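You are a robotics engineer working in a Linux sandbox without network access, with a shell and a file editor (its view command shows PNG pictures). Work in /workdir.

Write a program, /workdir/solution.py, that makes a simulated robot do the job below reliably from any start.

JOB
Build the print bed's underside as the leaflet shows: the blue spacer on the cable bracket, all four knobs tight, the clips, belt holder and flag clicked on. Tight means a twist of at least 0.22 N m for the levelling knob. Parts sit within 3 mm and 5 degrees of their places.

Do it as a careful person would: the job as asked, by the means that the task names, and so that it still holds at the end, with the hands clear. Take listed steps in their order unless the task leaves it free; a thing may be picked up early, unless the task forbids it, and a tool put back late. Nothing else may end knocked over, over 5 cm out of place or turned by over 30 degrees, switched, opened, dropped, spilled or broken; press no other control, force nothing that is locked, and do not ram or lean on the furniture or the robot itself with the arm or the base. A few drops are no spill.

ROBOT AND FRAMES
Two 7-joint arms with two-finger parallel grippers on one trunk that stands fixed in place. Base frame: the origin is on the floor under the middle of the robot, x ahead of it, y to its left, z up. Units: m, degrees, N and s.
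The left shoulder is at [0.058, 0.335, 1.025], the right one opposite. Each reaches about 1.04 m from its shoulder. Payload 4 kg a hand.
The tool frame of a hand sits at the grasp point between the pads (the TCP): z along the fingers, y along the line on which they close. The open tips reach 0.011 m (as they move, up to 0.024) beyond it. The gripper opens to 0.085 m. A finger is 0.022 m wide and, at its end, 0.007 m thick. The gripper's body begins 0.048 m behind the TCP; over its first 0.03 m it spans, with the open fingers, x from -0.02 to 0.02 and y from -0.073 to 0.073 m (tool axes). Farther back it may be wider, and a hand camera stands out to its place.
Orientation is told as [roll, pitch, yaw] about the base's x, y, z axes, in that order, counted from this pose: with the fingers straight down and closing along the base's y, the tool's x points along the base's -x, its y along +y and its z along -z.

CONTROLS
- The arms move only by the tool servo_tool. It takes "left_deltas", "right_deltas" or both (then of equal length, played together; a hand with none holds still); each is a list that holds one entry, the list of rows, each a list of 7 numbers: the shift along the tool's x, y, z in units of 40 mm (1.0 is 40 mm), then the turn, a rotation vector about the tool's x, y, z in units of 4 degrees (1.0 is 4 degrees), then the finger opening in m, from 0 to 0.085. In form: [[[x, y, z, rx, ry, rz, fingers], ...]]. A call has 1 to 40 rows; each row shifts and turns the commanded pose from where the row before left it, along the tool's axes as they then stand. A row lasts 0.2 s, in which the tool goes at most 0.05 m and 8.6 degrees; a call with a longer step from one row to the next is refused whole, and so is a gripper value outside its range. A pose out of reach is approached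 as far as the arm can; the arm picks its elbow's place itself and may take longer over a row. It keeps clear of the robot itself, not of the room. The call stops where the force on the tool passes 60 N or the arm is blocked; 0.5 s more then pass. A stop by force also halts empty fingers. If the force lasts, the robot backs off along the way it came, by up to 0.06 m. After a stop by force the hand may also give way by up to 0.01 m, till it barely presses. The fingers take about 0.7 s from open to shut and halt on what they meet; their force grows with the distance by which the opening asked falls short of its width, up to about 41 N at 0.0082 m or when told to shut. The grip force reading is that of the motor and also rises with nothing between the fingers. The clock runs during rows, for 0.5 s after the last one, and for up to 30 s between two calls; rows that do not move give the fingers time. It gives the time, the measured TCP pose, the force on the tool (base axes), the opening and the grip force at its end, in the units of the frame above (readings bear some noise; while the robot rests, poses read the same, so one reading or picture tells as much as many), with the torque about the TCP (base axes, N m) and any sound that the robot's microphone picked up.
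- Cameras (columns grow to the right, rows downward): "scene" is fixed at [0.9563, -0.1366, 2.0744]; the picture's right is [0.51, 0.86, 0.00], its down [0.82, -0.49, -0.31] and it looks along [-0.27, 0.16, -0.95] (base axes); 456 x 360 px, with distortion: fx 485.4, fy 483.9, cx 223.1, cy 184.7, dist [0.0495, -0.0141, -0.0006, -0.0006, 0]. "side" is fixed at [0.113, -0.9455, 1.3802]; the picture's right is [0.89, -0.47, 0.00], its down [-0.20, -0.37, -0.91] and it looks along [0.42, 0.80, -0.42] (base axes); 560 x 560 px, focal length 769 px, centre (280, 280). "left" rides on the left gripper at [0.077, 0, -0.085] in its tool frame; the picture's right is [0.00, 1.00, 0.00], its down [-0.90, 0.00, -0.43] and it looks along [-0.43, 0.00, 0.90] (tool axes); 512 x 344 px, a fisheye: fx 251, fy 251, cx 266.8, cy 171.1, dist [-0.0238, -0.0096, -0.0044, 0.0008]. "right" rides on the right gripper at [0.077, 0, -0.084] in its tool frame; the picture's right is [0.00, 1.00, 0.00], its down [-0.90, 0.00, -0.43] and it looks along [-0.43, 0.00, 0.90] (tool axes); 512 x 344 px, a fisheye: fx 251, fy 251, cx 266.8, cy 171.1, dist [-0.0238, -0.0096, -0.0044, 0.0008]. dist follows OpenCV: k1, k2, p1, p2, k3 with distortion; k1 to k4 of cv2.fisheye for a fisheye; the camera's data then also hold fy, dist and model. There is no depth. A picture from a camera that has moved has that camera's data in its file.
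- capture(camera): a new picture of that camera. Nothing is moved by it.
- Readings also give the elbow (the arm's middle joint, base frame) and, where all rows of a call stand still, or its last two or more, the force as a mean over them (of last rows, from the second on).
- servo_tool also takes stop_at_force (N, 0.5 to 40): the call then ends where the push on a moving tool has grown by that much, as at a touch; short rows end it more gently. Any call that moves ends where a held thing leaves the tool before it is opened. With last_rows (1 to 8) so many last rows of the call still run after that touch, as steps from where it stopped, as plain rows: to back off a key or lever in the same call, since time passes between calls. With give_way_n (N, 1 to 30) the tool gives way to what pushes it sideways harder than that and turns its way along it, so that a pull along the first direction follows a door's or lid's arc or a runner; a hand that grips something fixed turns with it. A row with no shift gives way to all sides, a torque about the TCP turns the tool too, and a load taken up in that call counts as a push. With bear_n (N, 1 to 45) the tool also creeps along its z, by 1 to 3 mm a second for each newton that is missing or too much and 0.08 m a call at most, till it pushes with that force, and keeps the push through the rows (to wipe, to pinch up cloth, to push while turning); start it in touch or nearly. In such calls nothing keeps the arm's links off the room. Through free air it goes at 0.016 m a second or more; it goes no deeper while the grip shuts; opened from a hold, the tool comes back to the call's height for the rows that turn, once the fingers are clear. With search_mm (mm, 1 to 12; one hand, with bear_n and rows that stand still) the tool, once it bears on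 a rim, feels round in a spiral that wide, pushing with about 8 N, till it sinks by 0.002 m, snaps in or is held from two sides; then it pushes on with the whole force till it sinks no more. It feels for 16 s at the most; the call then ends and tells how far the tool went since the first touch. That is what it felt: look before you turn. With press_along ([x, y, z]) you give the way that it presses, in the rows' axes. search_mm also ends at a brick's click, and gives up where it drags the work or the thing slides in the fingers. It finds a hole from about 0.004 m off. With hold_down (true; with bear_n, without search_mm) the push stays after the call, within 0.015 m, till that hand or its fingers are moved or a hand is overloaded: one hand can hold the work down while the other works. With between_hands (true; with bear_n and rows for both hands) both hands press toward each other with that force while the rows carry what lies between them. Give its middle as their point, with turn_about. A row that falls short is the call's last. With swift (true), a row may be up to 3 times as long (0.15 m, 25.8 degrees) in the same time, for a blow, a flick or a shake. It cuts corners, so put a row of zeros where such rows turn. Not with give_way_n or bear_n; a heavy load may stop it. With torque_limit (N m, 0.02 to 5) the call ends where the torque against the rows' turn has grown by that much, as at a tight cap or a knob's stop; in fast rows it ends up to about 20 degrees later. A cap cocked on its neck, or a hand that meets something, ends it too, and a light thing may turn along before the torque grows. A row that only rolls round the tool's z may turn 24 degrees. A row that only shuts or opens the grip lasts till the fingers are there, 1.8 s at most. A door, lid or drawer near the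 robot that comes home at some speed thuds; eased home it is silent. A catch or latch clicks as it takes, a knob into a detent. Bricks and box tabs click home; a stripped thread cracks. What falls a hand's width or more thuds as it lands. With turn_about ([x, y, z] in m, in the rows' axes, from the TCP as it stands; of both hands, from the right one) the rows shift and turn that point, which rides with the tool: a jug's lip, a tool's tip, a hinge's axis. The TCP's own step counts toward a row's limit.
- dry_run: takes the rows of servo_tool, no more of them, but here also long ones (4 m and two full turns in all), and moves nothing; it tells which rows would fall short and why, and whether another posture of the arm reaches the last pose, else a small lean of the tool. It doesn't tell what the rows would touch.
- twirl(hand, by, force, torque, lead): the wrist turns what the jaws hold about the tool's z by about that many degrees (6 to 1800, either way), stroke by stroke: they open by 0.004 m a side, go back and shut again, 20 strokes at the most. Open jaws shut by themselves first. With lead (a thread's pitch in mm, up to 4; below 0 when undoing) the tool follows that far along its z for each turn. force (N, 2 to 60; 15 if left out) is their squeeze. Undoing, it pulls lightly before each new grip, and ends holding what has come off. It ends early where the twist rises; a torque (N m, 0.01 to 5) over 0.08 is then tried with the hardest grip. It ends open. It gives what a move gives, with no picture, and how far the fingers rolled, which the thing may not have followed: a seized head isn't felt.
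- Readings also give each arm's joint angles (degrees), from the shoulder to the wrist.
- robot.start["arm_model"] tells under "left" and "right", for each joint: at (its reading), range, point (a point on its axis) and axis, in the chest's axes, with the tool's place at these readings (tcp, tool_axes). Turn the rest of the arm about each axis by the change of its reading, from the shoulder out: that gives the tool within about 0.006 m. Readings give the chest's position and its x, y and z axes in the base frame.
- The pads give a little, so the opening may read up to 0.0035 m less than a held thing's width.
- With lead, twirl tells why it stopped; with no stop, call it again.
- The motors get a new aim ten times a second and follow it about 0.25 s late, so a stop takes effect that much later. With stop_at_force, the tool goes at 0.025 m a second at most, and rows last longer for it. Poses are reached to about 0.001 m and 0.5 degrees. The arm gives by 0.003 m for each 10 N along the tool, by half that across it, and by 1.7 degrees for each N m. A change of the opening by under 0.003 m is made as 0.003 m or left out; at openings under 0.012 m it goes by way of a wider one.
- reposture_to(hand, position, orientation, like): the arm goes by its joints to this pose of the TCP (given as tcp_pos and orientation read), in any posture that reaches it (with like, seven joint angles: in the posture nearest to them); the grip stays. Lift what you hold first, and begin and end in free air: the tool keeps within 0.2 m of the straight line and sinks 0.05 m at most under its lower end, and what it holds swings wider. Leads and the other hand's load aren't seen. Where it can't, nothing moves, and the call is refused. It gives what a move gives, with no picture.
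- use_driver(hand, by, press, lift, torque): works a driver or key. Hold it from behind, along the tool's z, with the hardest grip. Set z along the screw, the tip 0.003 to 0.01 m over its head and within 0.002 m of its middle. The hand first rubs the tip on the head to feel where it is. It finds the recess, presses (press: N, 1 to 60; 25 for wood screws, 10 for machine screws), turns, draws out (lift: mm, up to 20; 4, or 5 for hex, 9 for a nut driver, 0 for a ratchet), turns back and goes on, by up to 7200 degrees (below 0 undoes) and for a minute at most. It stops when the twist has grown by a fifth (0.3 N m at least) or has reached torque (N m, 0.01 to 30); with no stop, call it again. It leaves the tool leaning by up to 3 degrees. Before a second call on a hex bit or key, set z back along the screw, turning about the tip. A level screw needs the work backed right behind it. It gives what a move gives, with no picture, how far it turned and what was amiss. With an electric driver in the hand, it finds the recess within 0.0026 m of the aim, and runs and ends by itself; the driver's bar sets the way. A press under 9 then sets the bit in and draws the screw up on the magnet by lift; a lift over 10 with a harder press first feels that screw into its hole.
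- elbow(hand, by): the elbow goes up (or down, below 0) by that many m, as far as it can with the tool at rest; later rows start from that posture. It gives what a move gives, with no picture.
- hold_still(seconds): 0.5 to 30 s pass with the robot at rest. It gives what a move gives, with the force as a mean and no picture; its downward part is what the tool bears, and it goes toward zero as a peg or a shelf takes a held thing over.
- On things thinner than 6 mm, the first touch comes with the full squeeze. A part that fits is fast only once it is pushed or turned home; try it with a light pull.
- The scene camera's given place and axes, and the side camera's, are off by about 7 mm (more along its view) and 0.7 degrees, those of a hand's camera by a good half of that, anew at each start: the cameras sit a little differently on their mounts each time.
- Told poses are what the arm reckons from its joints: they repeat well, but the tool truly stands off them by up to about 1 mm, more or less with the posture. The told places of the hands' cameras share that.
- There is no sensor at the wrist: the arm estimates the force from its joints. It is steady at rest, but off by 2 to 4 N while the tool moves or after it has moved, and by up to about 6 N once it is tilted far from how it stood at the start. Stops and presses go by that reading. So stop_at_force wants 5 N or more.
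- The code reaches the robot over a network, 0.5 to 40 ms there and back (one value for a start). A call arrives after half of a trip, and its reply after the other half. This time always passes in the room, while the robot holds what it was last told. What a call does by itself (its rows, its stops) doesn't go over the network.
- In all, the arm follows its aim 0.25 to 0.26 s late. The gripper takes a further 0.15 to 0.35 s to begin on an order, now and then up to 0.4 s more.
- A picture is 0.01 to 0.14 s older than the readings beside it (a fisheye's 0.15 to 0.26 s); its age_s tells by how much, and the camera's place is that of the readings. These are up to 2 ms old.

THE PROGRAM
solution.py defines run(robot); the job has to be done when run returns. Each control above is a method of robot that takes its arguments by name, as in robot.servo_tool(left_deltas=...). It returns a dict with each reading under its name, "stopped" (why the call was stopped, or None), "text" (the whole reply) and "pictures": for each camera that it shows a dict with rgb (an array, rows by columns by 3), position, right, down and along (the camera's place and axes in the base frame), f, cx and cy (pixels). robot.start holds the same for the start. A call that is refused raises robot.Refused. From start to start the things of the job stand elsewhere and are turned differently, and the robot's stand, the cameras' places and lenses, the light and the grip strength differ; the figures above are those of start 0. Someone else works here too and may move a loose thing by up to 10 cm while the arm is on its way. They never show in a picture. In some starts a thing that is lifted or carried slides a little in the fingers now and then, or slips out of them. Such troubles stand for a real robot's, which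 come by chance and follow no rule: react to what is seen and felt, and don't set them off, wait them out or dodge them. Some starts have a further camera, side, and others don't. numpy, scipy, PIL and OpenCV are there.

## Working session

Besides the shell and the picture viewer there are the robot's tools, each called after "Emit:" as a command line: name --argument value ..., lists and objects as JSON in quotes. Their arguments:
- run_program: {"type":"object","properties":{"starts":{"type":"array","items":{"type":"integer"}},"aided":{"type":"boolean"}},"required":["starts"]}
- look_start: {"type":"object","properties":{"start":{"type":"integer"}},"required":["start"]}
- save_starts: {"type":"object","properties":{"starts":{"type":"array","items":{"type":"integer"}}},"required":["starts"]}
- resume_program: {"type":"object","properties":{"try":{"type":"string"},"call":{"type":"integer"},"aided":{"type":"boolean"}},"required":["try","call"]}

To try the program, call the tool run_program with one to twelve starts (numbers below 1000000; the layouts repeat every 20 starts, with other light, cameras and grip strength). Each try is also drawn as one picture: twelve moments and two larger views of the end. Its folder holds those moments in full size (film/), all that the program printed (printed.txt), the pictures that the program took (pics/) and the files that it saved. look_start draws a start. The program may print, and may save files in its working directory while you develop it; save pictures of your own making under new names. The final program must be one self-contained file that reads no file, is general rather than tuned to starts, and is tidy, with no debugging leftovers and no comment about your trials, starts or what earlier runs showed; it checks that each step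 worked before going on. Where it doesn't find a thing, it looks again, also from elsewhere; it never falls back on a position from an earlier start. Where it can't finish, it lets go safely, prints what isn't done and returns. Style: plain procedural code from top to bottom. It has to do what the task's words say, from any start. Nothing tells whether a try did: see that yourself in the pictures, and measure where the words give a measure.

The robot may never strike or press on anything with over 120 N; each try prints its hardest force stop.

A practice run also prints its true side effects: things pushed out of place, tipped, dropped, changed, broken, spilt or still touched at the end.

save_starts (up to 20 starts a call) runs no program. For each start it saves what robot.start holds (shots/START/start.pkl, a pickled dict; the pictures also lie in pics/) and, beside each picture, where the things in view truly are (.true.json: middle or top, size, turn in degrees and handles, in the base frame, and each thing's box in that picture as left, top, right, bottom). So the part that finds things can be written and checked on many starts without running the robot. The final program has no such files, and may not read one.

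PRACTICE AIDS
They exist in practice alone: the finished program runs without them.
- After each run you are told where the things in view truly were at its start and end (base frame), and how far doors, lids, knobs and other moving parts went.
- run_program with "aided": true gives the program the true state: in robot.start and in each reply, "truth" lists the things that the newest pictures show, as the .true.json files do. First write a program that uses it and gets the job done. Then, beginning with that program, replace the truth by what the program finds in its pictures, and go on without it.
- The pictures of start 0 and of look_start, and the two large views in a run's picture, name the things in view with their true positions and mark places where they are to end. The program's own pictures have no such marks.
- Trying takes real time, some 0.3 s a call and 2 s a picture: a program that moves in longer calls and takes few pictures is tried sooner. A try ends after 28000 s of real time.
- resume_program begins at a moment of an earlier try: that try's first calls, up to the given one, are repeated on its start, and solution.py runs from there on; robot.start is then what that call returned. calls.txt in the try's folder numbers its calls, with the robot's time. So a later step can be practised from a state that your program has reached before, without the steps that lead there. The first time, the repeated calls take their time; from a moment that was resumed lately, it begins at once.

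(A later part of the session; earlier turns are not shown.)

```bash
cd /workdir && cat src/g_fit.py src/z_dev.py build.py o1.py o2.py
```

```text
# ---------------------------------------------------------------- putting a part in its place

def measure_held(job, shot):
    """Measures how the part sits in the fingers. If it shows far from where it was taken, it has slid down."""
    kind, held = job["held"]
    guess, tool = shot["tool"] @ held, shot["tool"]
    about = frame(apply(tool, UP * 0.018), turn(z=yaw_of(tool[:3, :3] @ FINGERS_DOWN)))
    loose = 1.5 if kind == "bearing" else 0.6
    pose, support = fit(shot, kind, guess, about, [loose, 0.4, 0.15, 0.2, 0.4, 0.4], (), REACHES[2:])
    change = inverse(about) @ pose @ inverse(guess) @ about
    log('   held', round(support, 2), pstr(change))  #DEV
    best = support + (0.06 if abs(change[0, 3]) < 2.2 * loose / 1000 else -0.03)
    trust = 0.9 if kind == "bearing" else 0.55
    pose = small_move(np.r_[change[:3, 3] * 1000, spin_of(change[:3, :3])] * trust, about) @ guess
    for tip, drop in product((0, -8, 8, -16, 16) if kind == "cable bracket" else (0,), (0, 3, 6, 9)):
        start = small_move(np.array([0, 0, -drop, 0, tip, 0.0]), about) @ guess
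        slack = [0.3, 0.4, 2, 0.3, 2 if kind == "cable bracket" else 0.4, 0.4]
        other, support = fit(shot, kind, start, about, slack, (), REACHES[2:])
        if support - 0.006 * abs(tip) > best:
            pose, best = other, support - 0.006 * abs(tip)
            log('   held slid', round(best, 2), pstr(inverse(about) @ pose @ inverse(guess) @ about))  #DEV
    if best < 0.26:
        raise Setback("it doesn't sit in the fingers as it should")
    job["held"] = (kind, inverse(tool) @ pose)


def line_up(job, hand, base, place):
    """Brings the held part over its place and looks. Gives the pose of the tool with which the part is home."""
    kind = job["held"][0]
    height = PARTS[kind]["entry"] / 1000 + HOVER
    home = base_pose(job, base) @ place @ inverse(job["held"][1])
    for _ in range(3):
        carry(job, hand, leaned(job, hand, raised(home, height), home[:3, 3], ARM_REACH + 0.006))
        shot = look(job, hand)
        measure_held(job, shot)
        pose = follow(job, shot, base, [(kind, shot["tool"] @ job["held"][1])])
        if pose is None:
            raise Setback("the bed isn't where it was")
        before, home = home, pose @ place @ inverse(job["held"][1])
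        if stretch(job, hand, raised(home, height)) > ARM_REACH + 0.008:
            raise Setback("the hand doesn't reach its place with this grip")
        if length((home - before)[:3, 3]) < 0.004:
            break
    return home


def height_over(job, hand, home):
    return (tool_pose(job, hand) - home)[2, 3]


def feel_in(job, hand, home):
    """Lowers the held part into its place, feeling round for it if it meets a rim. Tells whether it is in."""
    part = PARTS[job["held"][0]]
    entry, play_below = part["entry"] / 1000, 0.002 if part.get("clicks") else 0.001
    deep = min(entry / 2, 0.008)
    move(job, hand, raised(home, entry + 0.0025), 0.003, 1)
    aim = shifted(home, -0.5 * (tool_pose(job, hand) - home)[:3, 3] * [1, 1, 0])
    move(job, hand, raised(aim, entry + 0.001), 0.003)
    for force in (7, 11):
        move(job, hand, raised(aim, -0.002), 0.004, stop_at_force=force)
        log('   down', force, 'off', mm((tool_pose(job, hand) - home)[:3, 3]), 'entry', mm(entry))  #DEV
        if height_over(job, hand, home) < min(entry / 4, play_below):
            return True
    if part.get("tight") and press_in(job, hand, home, entry):
        return True
    if height_over(job, hand, home) > deep:
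        push(job, hand, 9, search_mm=2.5)
        log('   searched off', mm((tool_pose(job, hand) - home)[:3, 3]))  #DEV
    if length((tool_pose(job, hand) - home)[:2, 3]) > 0.005:
        return False
    return press_in(job, hand, home, entry) if part.get("tight") else height_over(job, hand, home) < deep


def press_in(job, hand, home, entry):
    """Tells whether a part that is tight all the way gives under a firm push."""
    for force in (14, 24):
        push(job, hand, force)
        log('   pressed', force, 'off', mm((tool_pose(job, hand) - home)[:3, 3]))  #DEV
        if snapped(job) or height_over(job, hand, home) < entry - 0.002:
            return True
    ease_off(job, hand)
    return False


def insert(job, hand, base, place):
    """Gets the held part into its place."""
    for _ in range(3):
        home = line_up(job, hand, base, place)
        if feel_in(job, hand, home):
            return
        kind, held = job["held"]
        early = height_over(job, hand, home) - PARTS[kind]["entry"] / 1000
        if 0.001 < early < 0.008:
            job["held"] = (kind, shifted(held, -early * home[2, :3]))
        move(job, hand, raised(job["aim"][hand], max(HOVER - early, HOVER)), 0.008)
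    raise Setback("it doesn't go into its place")


def snapped(job):
    return "snap" in job["heard"] or "click" in job["heard"]


def click_home(job, hand):
    """Presses harder and harder until the snap is heard."""
    for force in (16, 24, 32, 40, 45, 45):
        if not snapped(job) and force > job["now"][hand + "_contact_force"][2] - 2:
            push(job, hand, force)
    ease_off(job, hand)
    return snapped(job)


# ---------------------------------------------------------------- tightening a knob

def plan_stroke(job, hand, knob, pitches):
    """The lean and the first and last yaw of a long clockwise stroke that the arm can make round the knob."""
    x, y, _ = knob[:3, 3] - job["shoulder"][hand]
    yaws = np.sort(np.degrees(np.arctan2(y, x)) + SIDE[hand] * np.arange(40, 281, 4))[::-1]
    strokes = []
    for pitch in pitches:
        run = []
        for yaw in yaws:
            run = run + [yaw] if reachable(job, hand, grip_on("knob", knob, yaw, pitch)) else []
            if run:
                first = run[max(0, len(run) - 56)]
                strokes.append((first - yaw - 3 * abs(pitch), pitch, first, yaw))
    if not strokes:
        raise Setback("the hand doesn't reach round the knob")
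    return max(strokes)[1:]


def arc(knob, start, end, step):
    """The grips round the knob from one yaw and pitch to another."""
    span = length(np.subtract(end, start))
    count = int(span / (8.4 if start[1] or end[1] else step)) + 1
    return [grip_on("knob", knob, yaw, pitch) for yaw, pitch in np.linspace(start, end, count + 1)[1:]]


def yaw_after(job, hand, last):
    return last + (yaw_of(tool_pose(job, hand)[:3, :3] @ FINGERS_DOWN) - last + 60) % 360 - 60


def turn_stroke(job, hand, knob, pitch, last):
    """Turns the gripped knob clockwise, to the stroke's end or until it is tight. Tells whether it is.

    After a stop by torque the reading is useless, so the twist is then read off short plain steps.
    """
    stopped, high = None, 0
    for _ in range(40):
        yaw = yaw_after(job, hand, last)
        if yaw - last < 3:
            break
        stepping = stopped or job["now"][hand + "_torque"][2] > SNUG
        if stepping:
            stopped = play(job, hand, arc(knob, (yaw, pitch), (max(last, yaw - 7), pitch), 4))
        else:
            stopped = play(job, hand, arc(knob, (yaw, pitch), (last, pitch), 12), torque_limit=0.35)
        if "crack" in job["heard"]:
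            raise GiveUp("a knob's thread has stripped")
        if job["now"][hand + "_finger_gap"] < 0.03:
            raise Setback("the fingers slipped off it")
        torque = job["now"][hand + "_torque"][2]
        high = high + 1 if torque > TIGHT else 0
        if high == 3 or high == 2 and torque > TIGHT + 0.2 or torque > TIGHT + 0.35:
            return True
    return False


def screw_down(job, hand, pitch):
    """Turns the gripped knob, which sits on its screw, stroke by stroke. Tells whether it has come tight."""
    knob = frame((tool_pose(job, hand) @ job["held"][1])[:3, 3])
    seat = job["bed"][2, 3] + KNOB_DOWN / 1000
    last, turned, job["held"] = plan_stroke(job, hand, knob, [pitch])[2], 0.0, None
    while turned < 3400:
        first = yaw_after(job, hand, last)
        tight = turn_stroke(job, hand, raised(knob, -0.0015 * (turned < 300)), pitch, last)
        end = (yaw_after(job, hand, last), pitch)
        turned += first - end[0]
        set_fingers(job, hand, 0.035 + RELEASE_BY)
        if tight:
            log('   tight after', round(turned))  #DEV
            return True
        knob = level(knob, max(seat, knob[2, 3] - (first - end[0]) / 360 * THREAD_PITCH))
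        pitch, first, last = plan_stroke(job, hand, knob, range(0, 33, 4))
        play(job, hand, arc(knob, end, end, 23) + arc(knob, end, (first, pitch), 23))
        set_fingers(job, hand, 0.0)
        if not 0.03 < job["now"][hand + "_finger_gap"] < 0.038:
            raise Setback("the knob isn't on its screw")
    return False


# ---------------------------------------------------------------- the job

def sits_right(kind, off):
    return (off is not None and length(off[:2, 3]) < 0.0022 and off[2, 3] < 0.003
            and (abs(yaw_of(off)) < 3 or not PARTS[kind]["period"]))


def inspect(job, kind, base, place):
    """Looks at a part's place. Gives how the part stands against it, or None if it isn't there."""
    for turned in (30, 120):
        point = middle_of(kind, base_pose(job, base) @ place)
        shot = look_at(job, nearer_hand(job, point), point, 0.19, turned)
        if follow(job, shot, base) is None:
            find_bed_again(job)
        else:
            off = find_in_place(job, shot, kind, base, place)
            if off is not None:
                return off
    return None


def take_in_place(job, kind, goal, off):
    """Grips a part that is on its place but not home, and brings it there. Gives the plan of the grip."""
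    pose = goal @ level(off, 0.0)
    plan = plan_grip(job, kind, pose, pose)
    if "hand" not in plan:
        raise GiveUp(f"the {kind} is out of reach")
    plan["held"] = inverse(plan["take"]) @ pose
    take(job, kind, plan)
    job["in place"] = True
    if kind != "knob":
        move(job, plan["hand"], goal @ inverse(job["held"][1]), 0.002, stop_at_force=10)
    return plan


def fit_part(job, kind, base, place, off):
    """Puts a part in its place and makes it fast. Gives how it then stands against its place."""
    if off is None:
        rest = place @ at_mm(0, 0, KNOB_ON_TIP - KNOB_DOWN) if kind == "knob" else place
        plan = fetch(job, kind, base_pose(job, base) @ rest)
        job["heard"], job["fast"] = "", False
        insert(job, plan["hand"], base, rest)
        job["in place"] = True
    else:
        plan = take_in_place(job, kind, base_pose(job, base) @ place, off)
    hand, job["last seen"] = plan["hand"], (base_pose(job, base) @ place)[:3, 3]
    if kind == "knob":
        job["fast"] = screw_down(job, hand, plan["pitch"])
    else:
        job["fast"] = not PARTS[kind].get("clicks") or click_home(job, hand)
        log('   home off', mm((tool_pose(job, hand) @ job["held"][1] - base_pose(job, base) @ place)[:3, 3]), job["heard"])  #DEV
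        let_go(job, hand)
    above = raised(job["aim"][hand], 0.09 if kind == "carriage" else 0.05)
    move(job, hand, leaned(job, hand, above, above[:3, 3]), 0.012, 3)
    off = find_in_place(job, look(job, hand), kind, base, place)
    return off if sits_right(kind, off) else inspect(job, kind, base, place)


def back_off(job):
    """After a setback: frees the working hand, without dropping what it still holds."""
    hand = job["working"]
    if hand is None:
        return
    if job["held"]:
        job["last seen"], job["width"] = tool_pose(job, hand)[:3, 3] * [1, 1, 0] + UP * job["bed"][2, 3], 0.0
        set_fingers(job, hand, 0.0)
    if job["held"] and job["now"][hand + "_finger_gap"] > 0.002 and not job["in place"]:
        (kind, held), job["width"] = job["held"], job["now"][hand + "_finger_gap"]
        axes = (tool_pose(job, hand) @ held)[:3, :3]
        rest = max((turn(*rest) for rest, _ in RESTS.get(kind, [((0, 0), 0)])), key=lambda rest: rest[2] @ axes[2])
        try:
            set_down(job, hand, turn(z=yaw_of(axes @ rest.T)) @ rest)
        except (Setback, GiveUp) as trouble:
            print(f"{kind}: {trouble}")
    if job["opening"][hand] == 0:
        let_go(job, hand)
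    job["held"], job["in place"] = None, False


def do_step(job, kind, base, place):
    """Fits one part, and tries again until it is seen to sit right and has been felt or heard to be fast."""
    job["last seen"], job["fast"] = None, not PARTS[kind].get("clicks") and kind != "knob"
    for attempt in range(8):
        try:
            off = inspect(job, kind, base, place) if attempt else None
            if not (job["fast"] and sits_right(kind, off)):
                off = fit_part(job, kind, base, place, off)
            if not (job["fast"] and sits_right(kind, off)):
                raise Setback("it isn't home")
            job["fitted"].append((kind, BASES[base] @ place))
            job["in place"] = False
            return
        except Setback as trouble:
            print(f"{kind}: {trouble}; trying again")
            log('  SETBACK', trouble)  #DEV
            back_off(job)
            dev_truth(job, kind)  #DEV
    raise GiveUp(f"the {kind} couldn't be fitted")


def straighten_bracket(job):
    """The bracket can swing on its screw until a knob clamps it."""
    kind, base, place = STEPS[0]
    for _ in range(3):
        try:
            off = inspect(job, kind, base, place)
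            if off is None or abs(yaw_of(off)) < 2.5:
                return
            fit_part(job, kind, base, place, off)
        except Setback as trouble:
            print(f"{kind}: {trouble}; trying again")
        back_off(job)


WORK_AREA = (0.2, 0.68)             # how far from the bed's middle, along its x and y, loose parts are looked for
LEAST_SUPPORT = {"bed": 0.45, "carriage": 0.36}
SURE = 0.55                         # the merit from which a find is trusted
HOVER = 0.005                       # a held part is measured this far above where it can first touch
RELEASE_BY = 0.009                  # how much wider than a part the fingers open to let it go
CARRIAGE_HEIGHT, KNOB_ON_TIP, KNOB_DOWN = 22.0, 31.0, 26.0
THREAD_PITCH = 0.0007
SNUG, TIGHT = 0.3, 0.43             # N m as read, which can be 0.2 more than the knob's twist
BASES = {"bed": np.eye(4), "carriage": at_mm(0, 0, CARRIAGE_HEIGHT)}
STEPS = [
    ("cable bracket", "bed", at_mm(*SCREWS[0], 0)),
    ("blue spacer", "bed", at_mm(*SCREWS[0], 8)),
    *[("red spacer", "bed", at_mm(*screw, BED_TOP)) for screw in SCREWS[1:]],
    ("carriage", "bed", BASES["carriage"]),
    *[("knob", "bed", at_mm(*screw, KNOB_DOWN)) for screw in SCREWS],
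    *[("bearing", "carriage", at_mm(*seat, 5.5)) for seat in SEATS],
    *[("clip", "carriage", at_mm(*seat, 4)) for seat in SEATS],
    ("belt holder", "carriage", at_mm(0, 0, 4)),
    ("flag", "carriage", at_mm(*FLAG_TAB, 4)),
]


def run(robot):
    start = robot.start
    job = {"robot": robot, "now": start, "heard": "", "working": None, "held": None, "last seen": None,
           "bed": None, "fitted": [], "loose": [], "free spots": [], "misses": [], "in place": False,
           "mount": dict.fromkeys(HANDS, np.eye(4)),
           "opening": dict.fromkeys(HANDS, 0.085),
           "shoulder": {hand: np.add(start["arm_model"][hand]["point"][1], start["chest position"]) for hand in HANDS}}
    job["aim"] = {hand: tool_pose(job, hand) for hand in HANDS}
    try:
        for kind, base, place in dev_steps(job):  #DEV
            log('STEP', len(job["fitted"]), kind, 'call', DEV['n'], 't', job["now"]["time_s"]); dev_save(job)  #DEV
            do_step(job, kind, base, place)  #DEV
            if kind == "carriage":  #DEV
                straighten_bracket(job)  #DEV
        #FINAL calibrate_cameras(job)
        #FINAL for kind, base, place in STEPS:
        #FINAL     do_step(job, kind, base, place)
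        #FINAL     if kind == "carriage":
        #FINAL         straighten_bracket(job)
    except (GiveUp, Setback) as trouble:
        print("Stopped:", trouble)
        log('GAVE UP', trouble)  #DEV
        back_off(job)
    park(job)
    left = [kind for kind, _, _ in STEPS[len(job["fitted"]):]]
    print("Not fitted: " + ", ".join(left) if left else "All parts are fitted.")

import pickle
LF = open('log.txt', 'w')
DEV = {'n': 0, 'shots': []}


def log(*a):
    LF.write(' '.join(str(x) for x in a) + '\n'); LF.flush()


def mm(v):
    return np.round(np.array(v) * 1000, 1).tolist()


def pstr(P):
    return f"{mm(P[:3,3])} rpy {np.round(Rotation.from_matrix(P[:3,:3]).as_euler('xyz',degrees=True),1).tolist()}"


def dev_call(job, control, a, r):
    DEV['n'] += 1
    if control in ('capture',):
        return
    hs = [h for h in HANDS if h + '_deltas' in a or a.get('hand') == h] or ['left']
    S = job['now']
    extra = {k: v for k, v in r.items() if k not in ('text', 'pictures', 'truth', 'stopped', 'time_s', 'chest position', 'chest axes') and not k.startswith(('left_', 'right_', 'stopped')) and 'allow a turn' not in k}
    opts = {k: v for k, v in a.items() if not k.endswith('_deltas') and k not in ('hand', 'press_along')}
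    for h in hs:
        log(f"  [{DEV['n']}] t{S['time_s']} {h[0]}", '' if control == 'servo_tool' else control, len(a[h + '_deltas'][0]) if h + '_deltas' in a else '', opts or '', mm(S[h + '_tcp_pos']), S[h + '_orientation'], 'F', S[h + '_contact_force'], 'Tz', S[h + '_torque'][2], 'g', round(S[h + '_finger_gap'] * 1000, 1), S[h + '_finger_force'], 'q7', round(S[h + '_joint angles'][6]), 'STOP ' + r['stopped'][:90] if r['stopped'] else '', extra or '')


def dev_shot(shot, job=None):
    shot['n'] = DEV['n']
    log('   shot', DEV['n'], shot['hand'])
    d = {k: v for k, v in shot.items() if k not in ('tone', 'hsv', 'clear', 'rgb')}
    d['png'] = cv2.imencode('.png', shot['rgb'])[1].tobytes()
    if job:
        d['job'] = {k: job.get(k) for k in ('held', 'bed', 'fitted', 'loose', 'mount', 'shoulder')}
    with open('shots.pkl', 'ab') as f:
        pickle.dump(d, f)


def dev_truth(job, *names):
    if 'truth' in job['robot'].start:
        r = call(job, 'capture', camera='scene')
        log('    truth', [(t['name'], t['centre'], t['yaw'], t['tilt']) for t in r.get('truth', []) if any(n.split()[-1] in t['name'] for n in names)])


def dev_save(job):
    with open('states.pkl', 'ab') as f:
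        pickle.dump((DEV['n'], {k: v for k, v in job.items() if k not in ('robot', 'now')}), f)


RESUME = None


def dev_order(job):
    pass


def dev_steps(job):
    if RESUME:
        n, state = pickle.loads(bytes.fromhex(RESUME))
        job.update(state); DEV['n'] = n
    else:
        calibrate_cameras(job)
    dev_order(job)
    return STEPS[len(job['fitted']):]
"""build.py [final | RUN STEP]"""
import sys,re,pickle,glob
from ld import shots
src=''.join(open(f).read() for f in sorted(glob.glob('src/[a-y]_*.py')))
if sys.argv[1:]==['final']:
    src=''.join(l.replace('#FINAL ','') for l in src.splitlines(True) if not l.rstrip().endswith('#DEV'))
else:
    src+=open('src/z_dev.py').read()
    if len(sys.argv)>2 and sys.argv[1]!="-":
        st=[s for s in shots(f'runs/{sys.argv[1]}/states.pkl') if len(s[1]['fitted'])==int(sys.argv[2])][0]
        src=src.replace('RESUME = None',f'RESUME = "{pickle.dumps(st).hex()}"'); print('resume at call',st[0])
    for f in sys.argv[3:]: src+=open(f).read()
open('solution.py','w').write(src); compile(src,'solution.py','exec'); print(len(src.splitlines()),'lines')


def dev_order(job):
    k = int(abs(job["mount"]["left"][0, 3]) * 1e7) % 4
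    STEPS[:] = STEPS[:6] + STEPS[10:] + [STEPS[6 + k]]


RNG = np.random.default_rng()
FAULT = {'armed': False, 'done': set()}
CHANCE = {'cable bracket': .4, 'blue spacer': .5, 'red spacer': .35, 'carriage': .3, 'knob': .8, 'bearing': .7, 'clip': .4, 'belt holder': .6, 'flag': .6}
_carry, _rows, _step = carry, rows_through, do_step


def dev_order(job):
    STEPS[:] = STEPS[:6] + [STEPS[6 + int(RNG.integers(4))]] + STEPS[10:]


def carry(job, hand, goal, rest=3):
    n = len(job['fitted'])
    if n not in FAULT['done']:
        FAULT['done'].add(n)
        FAULT['armed'] = RNG.random() < CHANCE[job['held'][0]] and job['width']
    _carry(job, hand, goal, rest)


def rows_through(poses, start, opening):
    rows = _rows(poses, start, opening)
    if FAULT['armed'] and len(rows) > 8:
        k = int(RNG.random() ** 1.5 * (min(len(rows), 36) - 6)) + 1
        for r in rows[k:k + 3]:
            r[6] = FAULT['armed'] + 0.014
        log('  DROP at row', k, 'of', len(rows))
        rows = rows[:k + 4] + [[0, 0, 0, 0, 0, 0, 0.0]] * 3
        FAULT['armed'] = False
    return rows


def do_step(job, kind, base, place):
    try:
        _step(job, kind, base, place)
    except GiveUp as trouble:
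        log('GAVE UP', trouble); print('GAVE UP', trouble)
        if len(job['fitted']) < 6:
            raise
        back_off(job)
        job['fitted'].append((kind, BASES[base] @ place))
```

```bash
cd /workdir && cat src/c_vision.py
```

```text
# ---------------------------------------------------------------- seeing

REACHES = (8, 8, 5, 5, 3, 3, 2, 2, 2)       # px searched across an edge, round by round
COLOURS = {     # ranges of hue and of saturation, and the least brightness
    "red": [(-14, 9, 0.46, 1, 0.2)], "brick": [(8, 18.5, 0.58, 1, 0.15)], "amber": [(26, 42, 0.6, 1, 0.3)],
    "orange": [(17, 27.5, 0.62, 1, 0.18), (17, 25.5, 0.47, 1, 0.35)], "teal": [(164, 200, 0.3, 1, 0.12)],
    "yellow": [(37, 60, 0.57, 1, 0.18), (46, 65, 0.42, 1, 0.6)], "blue": [(204, 240, 0.36, 1, 0.12)],
    "pale": [(0, 360, 0, 0.31, 0.25)], "wood": [(24, 48, 0.25, 0.58, 0)],
}


def project(shot, points):
    local = (np.asarray(points) - shot["camera"][:3, 3]) @ shot["camera"][:3, :3]
    radius = np.hypot(local[..., 0], local[..., 1]) + 1e-12
    angle = np.arctan2(radius, local[..., 2])
    bent = angle * np.polyval([*shot["dist"][::-1], 1], np.minimum(angle, 1.4) ** 2)
    return local[..., :2] * (bent / radius)[..., None] * [shot["f"], shot["fy"]] + [shot["cx"], shot["cy"]]


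def project_with_slopes(shot, points):
    pixels = project(shot, points)
    return pixels, (project(shot, points[:, None] + np.eye(3) * 1e-5) - pixels[:, None]) / 1e-5


def cast(shot, pixels, height):
    """Where the rays through these pixels meet the level plane at this height."""
    flat = (np.asarray(pixels, float) - [shot["cx"], shot["cy"]]) / [shot["f"], shot["fy"]]
    angle = bent = length(flat)[..., None] + 1e-12
    for _ in range(8):
        angle = bent / np.polyval([*shot["dist"][::-1], 1], angle ** 2)
    rays = np.concatenate([flat / bent * np.sin(angle), np.cos(angle)], -1) @ shot["camera"][:3, :3].T
    eye = shot["camera"][:3, 3]
    return eye + rays * (height - eye[2]) / np.minimum(rays[..., 2:], -0.05)


def in_picture(shot, pixels, margin=8):
    height, width = shot["rgb"].shape[:2]
    return ((pixels > margin) & (pixels < [width - margin, height - margin])).all(-1) & (
        length(pixels - [shot["cx"], shot["cy"]]) < 245 - margin)


def behind(points, eye, solids):
    """Which of the points these solids hide from the eye."""
    hidden = np.zeros(len(points), bool)
    for solid in solids:
        rate = (eye - points) @ solid["normals"].T
        share = (solid["offsets"] - 1e-4 - points @ solid["normals"].T) / np.where(abs(rate) < 1e-12, 1e-12, rate)
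        hidden |= np.where(rate < 0, share, 0).max(1).clip(0) < np.where(rate >= 0, share, 1).min(1).clip(None, 1)
    return hidden


def edges_in_view(shot, kind, pose, others):
    """Which of the model's edge points the camera sees past the fingers and the other things."""
    model, eye = MODELS[kind], shot["camera"][:3, 3]
    sight = apply(inverse(pose), eye) - model["points"]
    front_a, front_b = (sight * model["face_a"]).sum(1) > 0, (sight * model["face_b"]).sum(1) > 0
    shown = np.where(model["curved"], front_a != front_b, front_a | front_b)
    index = np.flatnonzero(shown & in_picture(shot, project(shot, apply(pose, model["points"]))))
    screens = [(gripper_solids(shot["gap"]), shot["tool"]), (model["solids"], pose)]
    for solids, place in screens + [(MODELS[other]["solids"], place) for other, place in others]:
        back = inverse(place)
        index = index[~behind(apply(back @ pose, model["points"][index]), apply(back, eye), solids)]
    return index


def across_edges(slopes, along):
    """The direction in the picture across each edge; on a mark it points outward."""
    across = np.einsum("nk,nkj->nj", along, slopes)[:, ::-1] * [-1, 1]
    return across / (length(across)[:, None] + 1e-9)


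def edge_offsets(shot, kind, pose, index, reach):
    """Searches across the edges for the picture's own: the points, pixels to go, pixels per m and weights."""
    model = MODELS[kind]
    points, along = apply(pose, model["points"][index]), model["along"][index] @ pose[:3, :3].T
    pixels, slopes = project_with_slopes(shot, points)
    across = across_edges(slopes, along)
    tangent = across[:, ::-1] * [1, -1]
    steps = np.arange(-reach - 1, reach + 1.01, 0.25)
    line = pixels[:, None] + steps[:, None] * across[:, None]
    profile = sum(cv2.remap(shot["tone"], (line + k * tangent[:, None]).astype(np.float32), None, cv2.INTER_CUBIC)
                  for k in (-1, 0, 1)) / 3
    change, steps = profile[:, 6:] - profile[:, :-6], steps[4:-4]
    contrast = length(change) * (change.sum(2) * model["shade"][index, None] <= 0)
    before, here, after = contrast[:, :-2], contrast[:, 1:-1], contrast[:, 2:]
    merit = ((here >= before) & (here > after)) * np.sqrt(here) * np.exp(-(steps / reach) ** 2)
    best = np.arange(len(points)), merit.argmax(1)
    fine = (before[best] - after[best]) / np.minimum(before[best] - 2 * here[best] + after[best], -1e-9)
    weight = np.clip((here[best] - 0.025) / 0.08, 0, 1) * (merit[best] > 0)
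    return points, steps[best[1]] + fine.clip(-1, 1) / 8, np.einsum("nj,nkj->nk", across, slopes), weight


def rigid_slopes(points, slopes, about):
    """Pixels per mm and per degree of a small rigid move, given in the frame 'about'."""
    turning = np.cross(points - about[:3, 3], slopes)
    return np.c_[slopes @ about[:3, :3] / 1000, np.radians(turning @ about[:3, :3])]


def small_move(amounts, about):
    return about @ frame(amounts[:3] / 1000, spin(amounts[3:])) @ inverse(about)


def robust(offsets, weight, reach):
    return weight / (1 + (4 * offsets / (reach + 1)) ** 2) ** 2


def fit(shot, kind, guess, about, slack, others=(), reaches=REACHES):
    """Moves the part until its edges lie on the picture's.

    slack is how far the guess is likely to be off, in mm and degrees in the frame 'about'.
    Gives the pose and the share of the part's edges that the picture bears out.
    """
    amounts, stiffness, pose, support = np.zeros(6), np.diag(1 / np.square(slack)), guess, 0.0
    for count, reach in enumerate(reaches):
        if count % 3 == 0:
            index = edges_in_view(shot, kind, pose, others)
        if len(index) < 15:
            return guess, 0.0
        points, offsets, slopes, weight = edge_offsets(shot, kind, pose, index, reach)
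        support = float(np.mean(weight * np.exp(-(offsets / 0.9) ** 2)))
        slopes, weight = rigid_slopes(points, slopes, pose @ inverse(guess) @ about), robust(offsets, weight, reach)
        amounts += np.linalg.solve(slopes.T * weight @ slopes + stiffness,
                                   slopes.T * weight @ offsets - stiffness @ amounts)
        pose = small_move(amounts, about) @ guess
    return pose, support


def grid(side, step, heights=(0,)):
    ticks = np.arange(-side, side + step / 2, step)
    return np.array(list(product(ticks, ticks, heights)))


def sweep(shot, kind, guess, shifts, others=()):
    """Tries the part at each of these shifts. Gives the pose whose edges show most strongly, and how strongly."""
    model, index = MODELS[kind], edges_in_view(shot, kind, guess, others)
    if len(index) < 15:
        return guess, 0.0
    index = index[::len(index) // 150 + 1]
    points = apply(guess, model["points"][index])
    across = across_edges(project_with_slopes(shot, points)[1], model["along"][index] @ guess[:3, :3].T)
    pixels = project(shot, points + shifts[:, None]).astype(np.float32)
    ahead, back = (cv2.remap(shot["tone"], pixels + np.float32(side * across), None, cv2.INTER_LINEAR,
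                             borderMode=cv2.BORDER_REPLICATE) for side in (1.2, -1.2))
    contrast = length(ahead - back) * ((ahead - back).sum(2) * model["shade"][index] <= 0)
    strength = np.minimum(contrast / 0.25, 1).mean(1)
    return shifted(guess, shifts[strength.argmax()]), float(strength.max())


def fit_widely(shot, kind, guess, others=(), shifts=grid(0.018, 0.002, np.arange(-0.02, 0.021, 0.004))):
    """Fits the bed or the carriage from a rough guess."""
    guess = sweep(shot, kind, guess, shifts, others)[0]
    return fit(shot, kind, guess, guess, [8, 8, 8, 0.3, 0.3, 4], others)


def level(pose, height=None):
    """The pose without its tilt."""
    return frame([*pose[:2, 3], pose[2, 3] if height is None else height], turn(z=yaw_of(pose)))


def calibrate(shots, height=None):
    """Finds how each camera truly sits on its hand from views of the bed. Gives that and the bed's pose.

    The unknowns are the two mounts, the bed's pose, whose height may be given, and the arm's error in each picture.
    """
    slack = np.r_[[3, 3, 6, 0.3, 0.3, 0.3] * 2, 30, 30, 0.15 if height else 30, 0.05, 0.05, 10,
                  ([0.35] * 3 + [0.06] * 3) * len(shots)]
    amounts, stiffness, first = np.zeros(len(slack)), np.diag(slack ** -2.0), level(shots[-1]["bed"], height)
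    marks = MODELS["bed"]["points"][::20]
    for reach in (0, 0, 0, 4, 3, 3, 2, 2, 2, None):
        mounts = {hand: small_move(amounts[6 * k:6 * k + 6], np.eye(4)) for k, hand in enumerate(HANDS)}
        bed = small_move(amounts[12:18], first) @ first
        if reach is None:
            return mounts, level(bed)
        normal, pull = stiffness.copy(), -stiffness @ amounts
        for k, shot in enumerate(shots):
            own, mount = slice(18 + 6 * k, 24 + 6 * k), 6 * HANDS.index(shot["hand"])
            view = {**shot, "camera": small_move(amounts[own], shot["tool"]) @ shot["told"] @ mounts[shot["hand"]]}
            if reach:
                index = edges_in_view(view, "bed", bed, [])
                points, offsets, slopes, weight = edge_offsets(view, "bed", bed, index, reach)
                weight = robust(offsets, weight, reach)
            else:
                pixels, slopes = project_with_slopes(view, apply(bed, marks))
                offsets = (project(shot, apply(shot["bed"], marks)) - pixels).ravel()
                points, slopes, weight = apply(bed, marks).repeat(2, 0), slopes.swapaxes(1, 2).reshape(-1, 3), 1.0
            rows = np.zeros((len(points), len(slack)))
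            rows[:, mount:mount + 6] = -rigid_slopes(points, slopes, view["camera"])
            rows[:, 12:18] = rigid_slopes(points, slopes, bed)
            rows[:, own] = -rigid_slopes(points, slopes, shot["tool"])
            normal, pull = normal + rows.T * weight @ rows, pull + rows.T * weight @ offsets
        amounts += np.linalg.solve(normal, pull)


def develop(shot, mount):
    """Adds to a picture what the searches need."""
    shot["told"] = frame(shot["position"], np.array([shot["right"], shot["down"], shot["along"]]).T)
    shot["camera"] = shot["told"] @ mount
    shot["tone"] = (shot["rgb"].astype(np.float32) / 255 + 0.04) ** 0.7
    shot["hsv"] = cv2.cvtColor(cv2.GaussianBlur(shot["rgb"].astype(np.float32) / 255, (0, 0), 0.7), cv2.COLOR_RGB2HSV)
    fingers = cover(shot, gripper_solids(shot["gap"])[2:], shot["tool"], np.zeros(shot["rgb"].shape[:2], np.uint8))
    shot["clear"] = (fingers == 0) & in_picture(shot, np.indices(fingers.shape)[::-1].transpose(1, 2, 0), 2)
    return shot


def cover(shot, solids, pose, canvas, corner=(0, 0)):
    """Fills in what the solids cover of the picture, on a canvas that begins at this corner of it."""
    for solid in solids:
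        pixels = (project(shot, apply(pose, solid["corners"])) - corner).clip(-2000, 2000)
        cv2.fillConvexPoly(canvas, cv2.convexHull(np.int32(pixels * 16)), 1, cv2.LINE_8, 4)
    return canvas


def colour_mask(shot, colour):
    hue, saturation, value = shot["hsv"].transpose(2, 0, 1)
    mask = sum(((hue - first) % 360 <= last - first) & (saturation >= least) & (saturation <= most) & (value > darkest)
               for first, last, least, most, darkest in COLOURS[colour]) * shot["clear"]
    return cv2.morphologyEx(np.uint8(mask), cv2.MORPH_OPEN, np.ones((3, 3))) > 0


def colourless_mask(shot, bed):
    """What has no strong colour and stands out from its surroundings: steel and white parts."""
    ratio = np.log((cv2.GaussianBlur(shot["rgb"], (0, 0), 0.7) + 6.0) / (cv2.medianBlur(shot["rgb"], 75) + 6.0))
    odd = (ratio[..., 2] - ratio[..., 0] > 0.2) | (ratio[..., 1] > 0.25) | (ratio[..., 1] < -0.42)
    sheet, value = outline_mask(shot, "sheet", bed) & shot["clear"], shot["hsv"][..., 2]
    if sheet.any():
        odd[sheet] = value[sheet] > 2 * np.percentile(value[sheet], 25)
    odd &= (shot["hsv"][..., 1] < 0.5) & shot["clear"] & (sheet | ~outline_mask(shot, "rim", bed))
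    mask = cv2.morphologyEx(np.uint8(odd), cv2.MORPH_CLOSE, np.ones((3, 3)))
    return cv2.morphologyEx(mask, cv2.MORPH_OPEN, np.ones((3, 3))) > 0


def grown(mask, size):
    return cv2.dilate(np.uint8(mask), np.ones((size, size))) > 0


def blobs(mask, least=20):
    """Each patch of the mask, as a mask of its own and as its pixels."""
    count, labels, stats, _ = cv2.connectedComponentsWithStats(np.uint8(mask), connectivity=4)
    patches = [labels == k for k in range(1, count) if stats[k, cv2.CC_STAT_AREA] >= least]
    return [(patch, np.argwhere(patch)[:, ::-1]) for patch in patches]


def spot_bed(shot):
    """The bed, known by the tape on its dark sheet, whose size in the picture tells how far off it is."""
    best, eye, value = (None, 0.0), shot["camera"][:3, 3], shot["hsv"][..., 2]
    for tape, tape_pixels in blobs(colour_mask(shot, "amber"), 40):
        near, far = grown(tape, 7), grown(tape, 15)
        dark = (value < 0.55 * np.median(value[tape])) & shot["clear"]
        if dark[far & ~near].mean() < 0.5:
            continue
        dark = cv2.morphologyEx(np.uint8(dark | near), cv2.MORPH_OPEN, np.ones((7, 7)))
        for sheet, pixels in blobs(dark, 1000):
            if sheet[tape].any():
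                flat = cast(shot, pixels, eye[2] - 1)[:, :2] - eye[:2]
                middle, sides, angle = cv2.minAreaRect(np.float32(flat))
                x, y = cast(shot, tape_pixels, eye[2] - 1)[:, :2].mean(0) - eye[:2] - middle
                angle += 90 * round((np.degrees(np.arctan2(y, x)) - angle) / 90)
                for drop in SHEET_SIDE / np.array([np.mean(sides), min(sides) * 0.95]):
                    guess = frame(eye + np.r_[middle, -1] * drop - UP * BED_TOP / 1000, turn(z=angle))
                    best = max(best, fit_widely(shot, "bed", guess), key=itemgetter(1))
    return best


def spot_carriage(shot, floor):
    """The carriage, known by the triangle of its three bearing seats."""
    seats = [cast(shot, pixels.mean(0), floor + 0.018) for _, pixels in blobs(colour_mask(shot, "teal"), 40)]
    model, best = np.array(SEATS) / 1000, (None, 0.0)
    for triple in permutations(seats[:10], 3):
        found = np.array(triple)[:, :2]
        a, b = (model - model.mean(0)) @ [1, 1j], (found - found.mean(0)) @ [1, 1j]
        way = np.vdot(a, b) / abs(np.vdot(a, b))
        if abs(a * way - b).max() < 0.011:
            axes = turn(z=np.angle(way, deg=True))
            guess = frame([*found.mean(0) - axes[:2, :2] @ model.mean(0), floor + 0.011], axes)
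            best = max(best, fit_widely(shot, "carriage", guess), key=itemgetter(1))
    return [("carriage", *best)] if best[1] > 0.35 else []


def resting(kind, axes, middle, floor):
    """The pose of a part that lies so turned on the floor, with its middle over this point."""
    corners = MODELS[kind]["corners"] @ axes.T
    return frame([*(middle - axes @ MODELS[kind]["middle"])[:2], floor - corners[:, 2].min()], axes)


def middle_of(kind, pose):
    return apply(pose, MODELS[kind]["middle"])


def span_of(shot, kind, place):
    """How many pixels across such a part is at this place."""
    return int(length(np.ptp(MODELS[kind]["corners"], axis=0)) * shot["f"] / length(place - shot["camera"][:3, 3]))


def overlap(shot, kind, pose, patch, centre, size):
    """How well the part's outline agrees with the patch, from 0 to 1."""
    corner = np.maximum(np.int32(centre) - size, 0)
    window = slice(corner[1], corner[1] + 2 * size), slice(corner[0], corner[0] + 2 * size)
    seen = patch[window]
    drawn = cover(shot, MODELS[kind]["solids"], pose, np.zeros(seen.shape, np.uint8), corner) > 0
    both = (drawn & seen).sum()
    return both / (patch.sum() + (drawn & (shot["clear"][window] | seen)).sum() - both)


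def outline_mask(shot, kind, pose):
    return cover(shot, MODELS[kind]["solids"], pose, np.zeros(shot["clear"].shape, np.uint8)) > 0


def coloured_share(shot, kind, pose, colour):
    """How much of the part's outline has this colour in the picture."""
    drawn = outline_mask(shot, kind, pose) & shot["clear"]
    return (drawn & colour_mask(shot, colour)).sum() / max(drawn.sum(), 50)


def oddness(shot, kind, pose, patch):
    """What speaks against a find: it lies off the board, or it is as dull as the kit's grey supports."""
    drawn, value = outline_mask(shot, kind, pose), shot["hsv"][..., 2]
    inside, ring = ~grown(~drawn, 3) & ~grown(~patch, 3), grown(drawn, 19) & ~grown(drawn, 7) & shot["clear"]
    if inside.sum() < 10 or ring.sum() < 10:
        return 0.3
    darkest, brightest = np.percentile(value[inside], (5, 95)) / (np.median(value[ring]) + 0.01)
    dull = PARTS[kind]["colour"] == "pale" and brightest < 0.9 and brightest - darkest < 0.58
    return 0.2 * dull + 0.2 * (1 - colour_mask(shot, "wood")[ring].mean())


def first_guesses(shot, kind, patch, centre, span, floor):
    """The few resting poses whose outlines and edges suit the patch best."""
    guesses, starts = [], []
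    for rest, period in RESTS[kind][kind == "bearing":]:       # a lying bearing is known by its gleam
        for yaw in range(0, period, 12):
            axes = turn(z=yaw) @ turn(*rest)
            height = middle_of(kind, resting(kind, axes, UP, floor))[2]
            pose = resting(kind, axes, cast(shot, centre, height), floor)
            guesses.append((overlap(shot, kind, pose, patch, centre, span) - 0.08 * any(rest), pose))
    guesses.sort(key=lambda guess: -guess[0])
    for share, guess in guesses[:16]:
        if share > max(0.3, guesses[0][0] - 0.15):
            pose, strength = sweep(shot, kind, guess, grid(0.004, 0.001))
            starts.append((share + strength, pose))
    return [pose for _, pose in sorted(starts, key=lambda start: -start[0])[:4]]


def floors_under(shot, pixel, floor_at):
    """The heights of what a part at this pixel may lie on."""
    return {floor_at(cast(shot, pixel, floor_at(None) + height)) for height in (0.01, 0.035)}


def explain(shot, kind, patch, floor, known):
    """The resting pose of this kind of part that explains the patch best: (merit, kind, pose)."""
    pixels, best = np.argwhere(patch)[:, ::-1], (0.0, kind, None)
    centre = pixels.mean(0)
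    span = span_of(shot, kind, cast(shot, centre, floor))
    known = [pose for other, pose, _ in known
             if other == kind != "bearing" and length(project(shot, middle_of(kind, pose)) - centre) < span / 3]
    guesses = known + [sweep(shot, kind, pose, grid(0.003, 0.001))[0] for pose in known]
    if span > 14 and 0.06 < len(pixels) / span ** 2 < 0.8:
        guesses += first_guesses(shot, kind, patch, centre, span, floor)
    for count, guess in enumerate(guesses):
        about = frame(middle_of(kind, guess))
        pose, support = fit(shot, kind, guess, about, [3, 3, 0.1, 0.1, 0.1, 10], (), REACHES[3:])
        merit = (overlap(shot, kind, pose, patch, centre, span) + support) / 2
        merit += 0.05 * (count < 2 * len(known)) - 0.06 * (tilt_of(pose) > 10)
        best = max(best, (merit, kind, pose), key=itemgetter(0))
    return best


def halves(patch):
    rows, columns = np.indices(patch.shape)
    for angle in np.radians(range(0, 360, 30)):
        across = columns * np.cos(angle) + rows * np.sin(angle)
        yield patch & (across > np.median(across[patch]))


def parts_in(shot, kinds, patch, floor_at, known):
    """The part that the patch shows, or the two, since things that touch show as one. Gives (merit, kind, pose)."""
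    def best_of(pieces):
        options = product(kinds, pieces, floors_under(shot, centre, floor_at))
        return max((explain(shot, kind, piece, floor, known) for kind, piece, floor in options), key=itemgetter(0))

    centre = np.argwhere(patch).mean(0)[::-1]
    whole, place = best_of([patch]), cast(shot, centre, floor_at(None))
    if whole[0] > 0.66 or "flag" in kinds or not 0.42 < patch.sum() / span_of(shot, kinds[0], place) ** 2 < 1.7:
        return [whole]
    one = best_of(halves(patch))
    if one[0] < 0.45:
        return [whole]
    rest = [piece for piece, _ in blobs(patch & ~grown(outline_mask(shot, *one[1:]), 3))]
    two = [one] + ([best_of([max(rest, key=np.sum)])] if rest else [])
    two = [best_of([patch & grown(outline_mask(shot, kind, pose), 7)]) for merit, kind, pose in two if merit > 0.3]
    two = [(merit - 0.04, kind, pose) for merit, kind, pose in two]
    return two if max(two, key=itemgetter(0))[0] > whole[0] + 0.04 else [whole]


def gleams(shot, point, radius):
    """Where the level plane through the point shows a short, even gleam on a grey band: (strength, place, yaw)."""
    size = int(radius * 1000) + 30
    plane = np.dstack([*np.indices((2 * size, 2 * size))[::-1] - size, np.zeros((2 * size, 2 * size))]) / 1000
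    coloured = (shot["hsv"][..., 1] > 0.5) | colour_mask(shot, "teal")
    layers = np.float32(np.dstack([np.log(shot["tone"].mean(2)), coloured | ~shot["clear"]]))
    top = cv2.remap(layers, np.float32(project(shot, point + plane)), None, cv2.INTER_LINEAR, borderValue=(0, 1))
    maps = []
    for yaw in range(0, 180, 9):
        turning = cv2.getRotationMatrix2D((size, size), yaw, 1)
        view = cv2.warpAffine(top, turning, top.shape[:2], borderValue=(0, 1))
        tone, grey = cv2.blur(view[..., 0], (5, 3)), cv2.blur(view[..., 1], (21, 11)) < 0.15
        near, far = ([np.roll(tone, side * out, 0) for side in BOTH] for out in (4, 7))
        gleam = tone - np.maximum(*far) + 2 * np.minimum(near[0] - far[0], near[1] - far[1]).clip(None, 0)
        beyond = np.maximum(np.roll(gleam, 21, 1), np.roll(gleam, -21, 1)).clip(0)
        uneven = np.sqrt(cv2.blur(cv2.blur(tone ** 2, (17, 1)) - cv2.blur(tone, (17, 1)) ** 2, (1, 15)).clip(0))
        strength = (cv2.erode(gleam, np.ones((1, 17))) - beyond) / (uneven + 0.04) * grey
        maps.append(cv2.warpAffine(strength, cv2.invertAffineTransform(turning), top.shape[:2]))
    best, yaws = np.max(maps, 0), 9 * np.argmax(maps, 0)
    peaks = zip(*np.nonzero((best == cv2.dilate(best, np.ones((15, 15)))) & (best > 2.5)))
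    return [(best[at], point + plane[at], yaws[at]) for at in peaks]


def spot_bearings(shot, point, radius, floor_at, known):
    """The bearings that lie around the point, known by their gleam or from before, as (kind, pose, merit)."""
    found, axis_height = [], MODELS["bearing"]["middle"][2] + CRADLE
    seeds = gleams(shot, np.r_[point[:2], floor_at(None) + axis_height], radius)
    seeds += [(1, middle_of(kind, pose), yaw_of(pose)) for kind, pose, _ in known if kind == "bearing"]
    for strength, place, yaw in seeds:
        pixel, shifts = project(shot, place), grid(0.006, 0.001) * [1, 0.35, 0] @ turn(z=yaw).T
        for floor in floors_under(shot, pixel, floor_at):
            guess = resting("bearing", turn(z=yaw), cast(shot, pixel, floor + axis_height), floor + CRADLE)
            guess = sweep(shot, "bearing", guess, shifts)[0]
            pose, support = fit(shot, "bearing", guess, guess, [3, 0.4, 0.1, 0.1, 0.1, 5], (), REACHES[4:])
            found.append(("bearing", pose, 0.75 * support + min(strength, 10) / 30))
    return found


def spot(shot, colour, floor_at, screens, known, in_question):
    """The loose parts of this colour, as (kind, pose, merit). The screens, the bed first, aren't to be found."""
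    mask, found = colourless_mask(shot, screens[0][1]) if colour == "pale" else colour_mask(shot, colour), []
    kinds = [kind for kind in RESTS if PARTS[kind]["colour"] == colour]
    for kind, pose in screens:
        if colour == "pale" or kind in kinds or kind == "carriage" and colour == "teal":
            mask &= ~grown(outline_mask(shot, kind, pose), 5)
    for patch, pixels in blobs(mask):
        if in_question(cast(shot, pixels.mean(0), floor_at(None) + 0.01)):
            found += [(kind, pose, merit - oddness(shot, kind, pose, patch))
                      for merit, kind, pose in parts_in(shot, kinds, patch, floor_at, known) if merit > 0.42]
    return found
```

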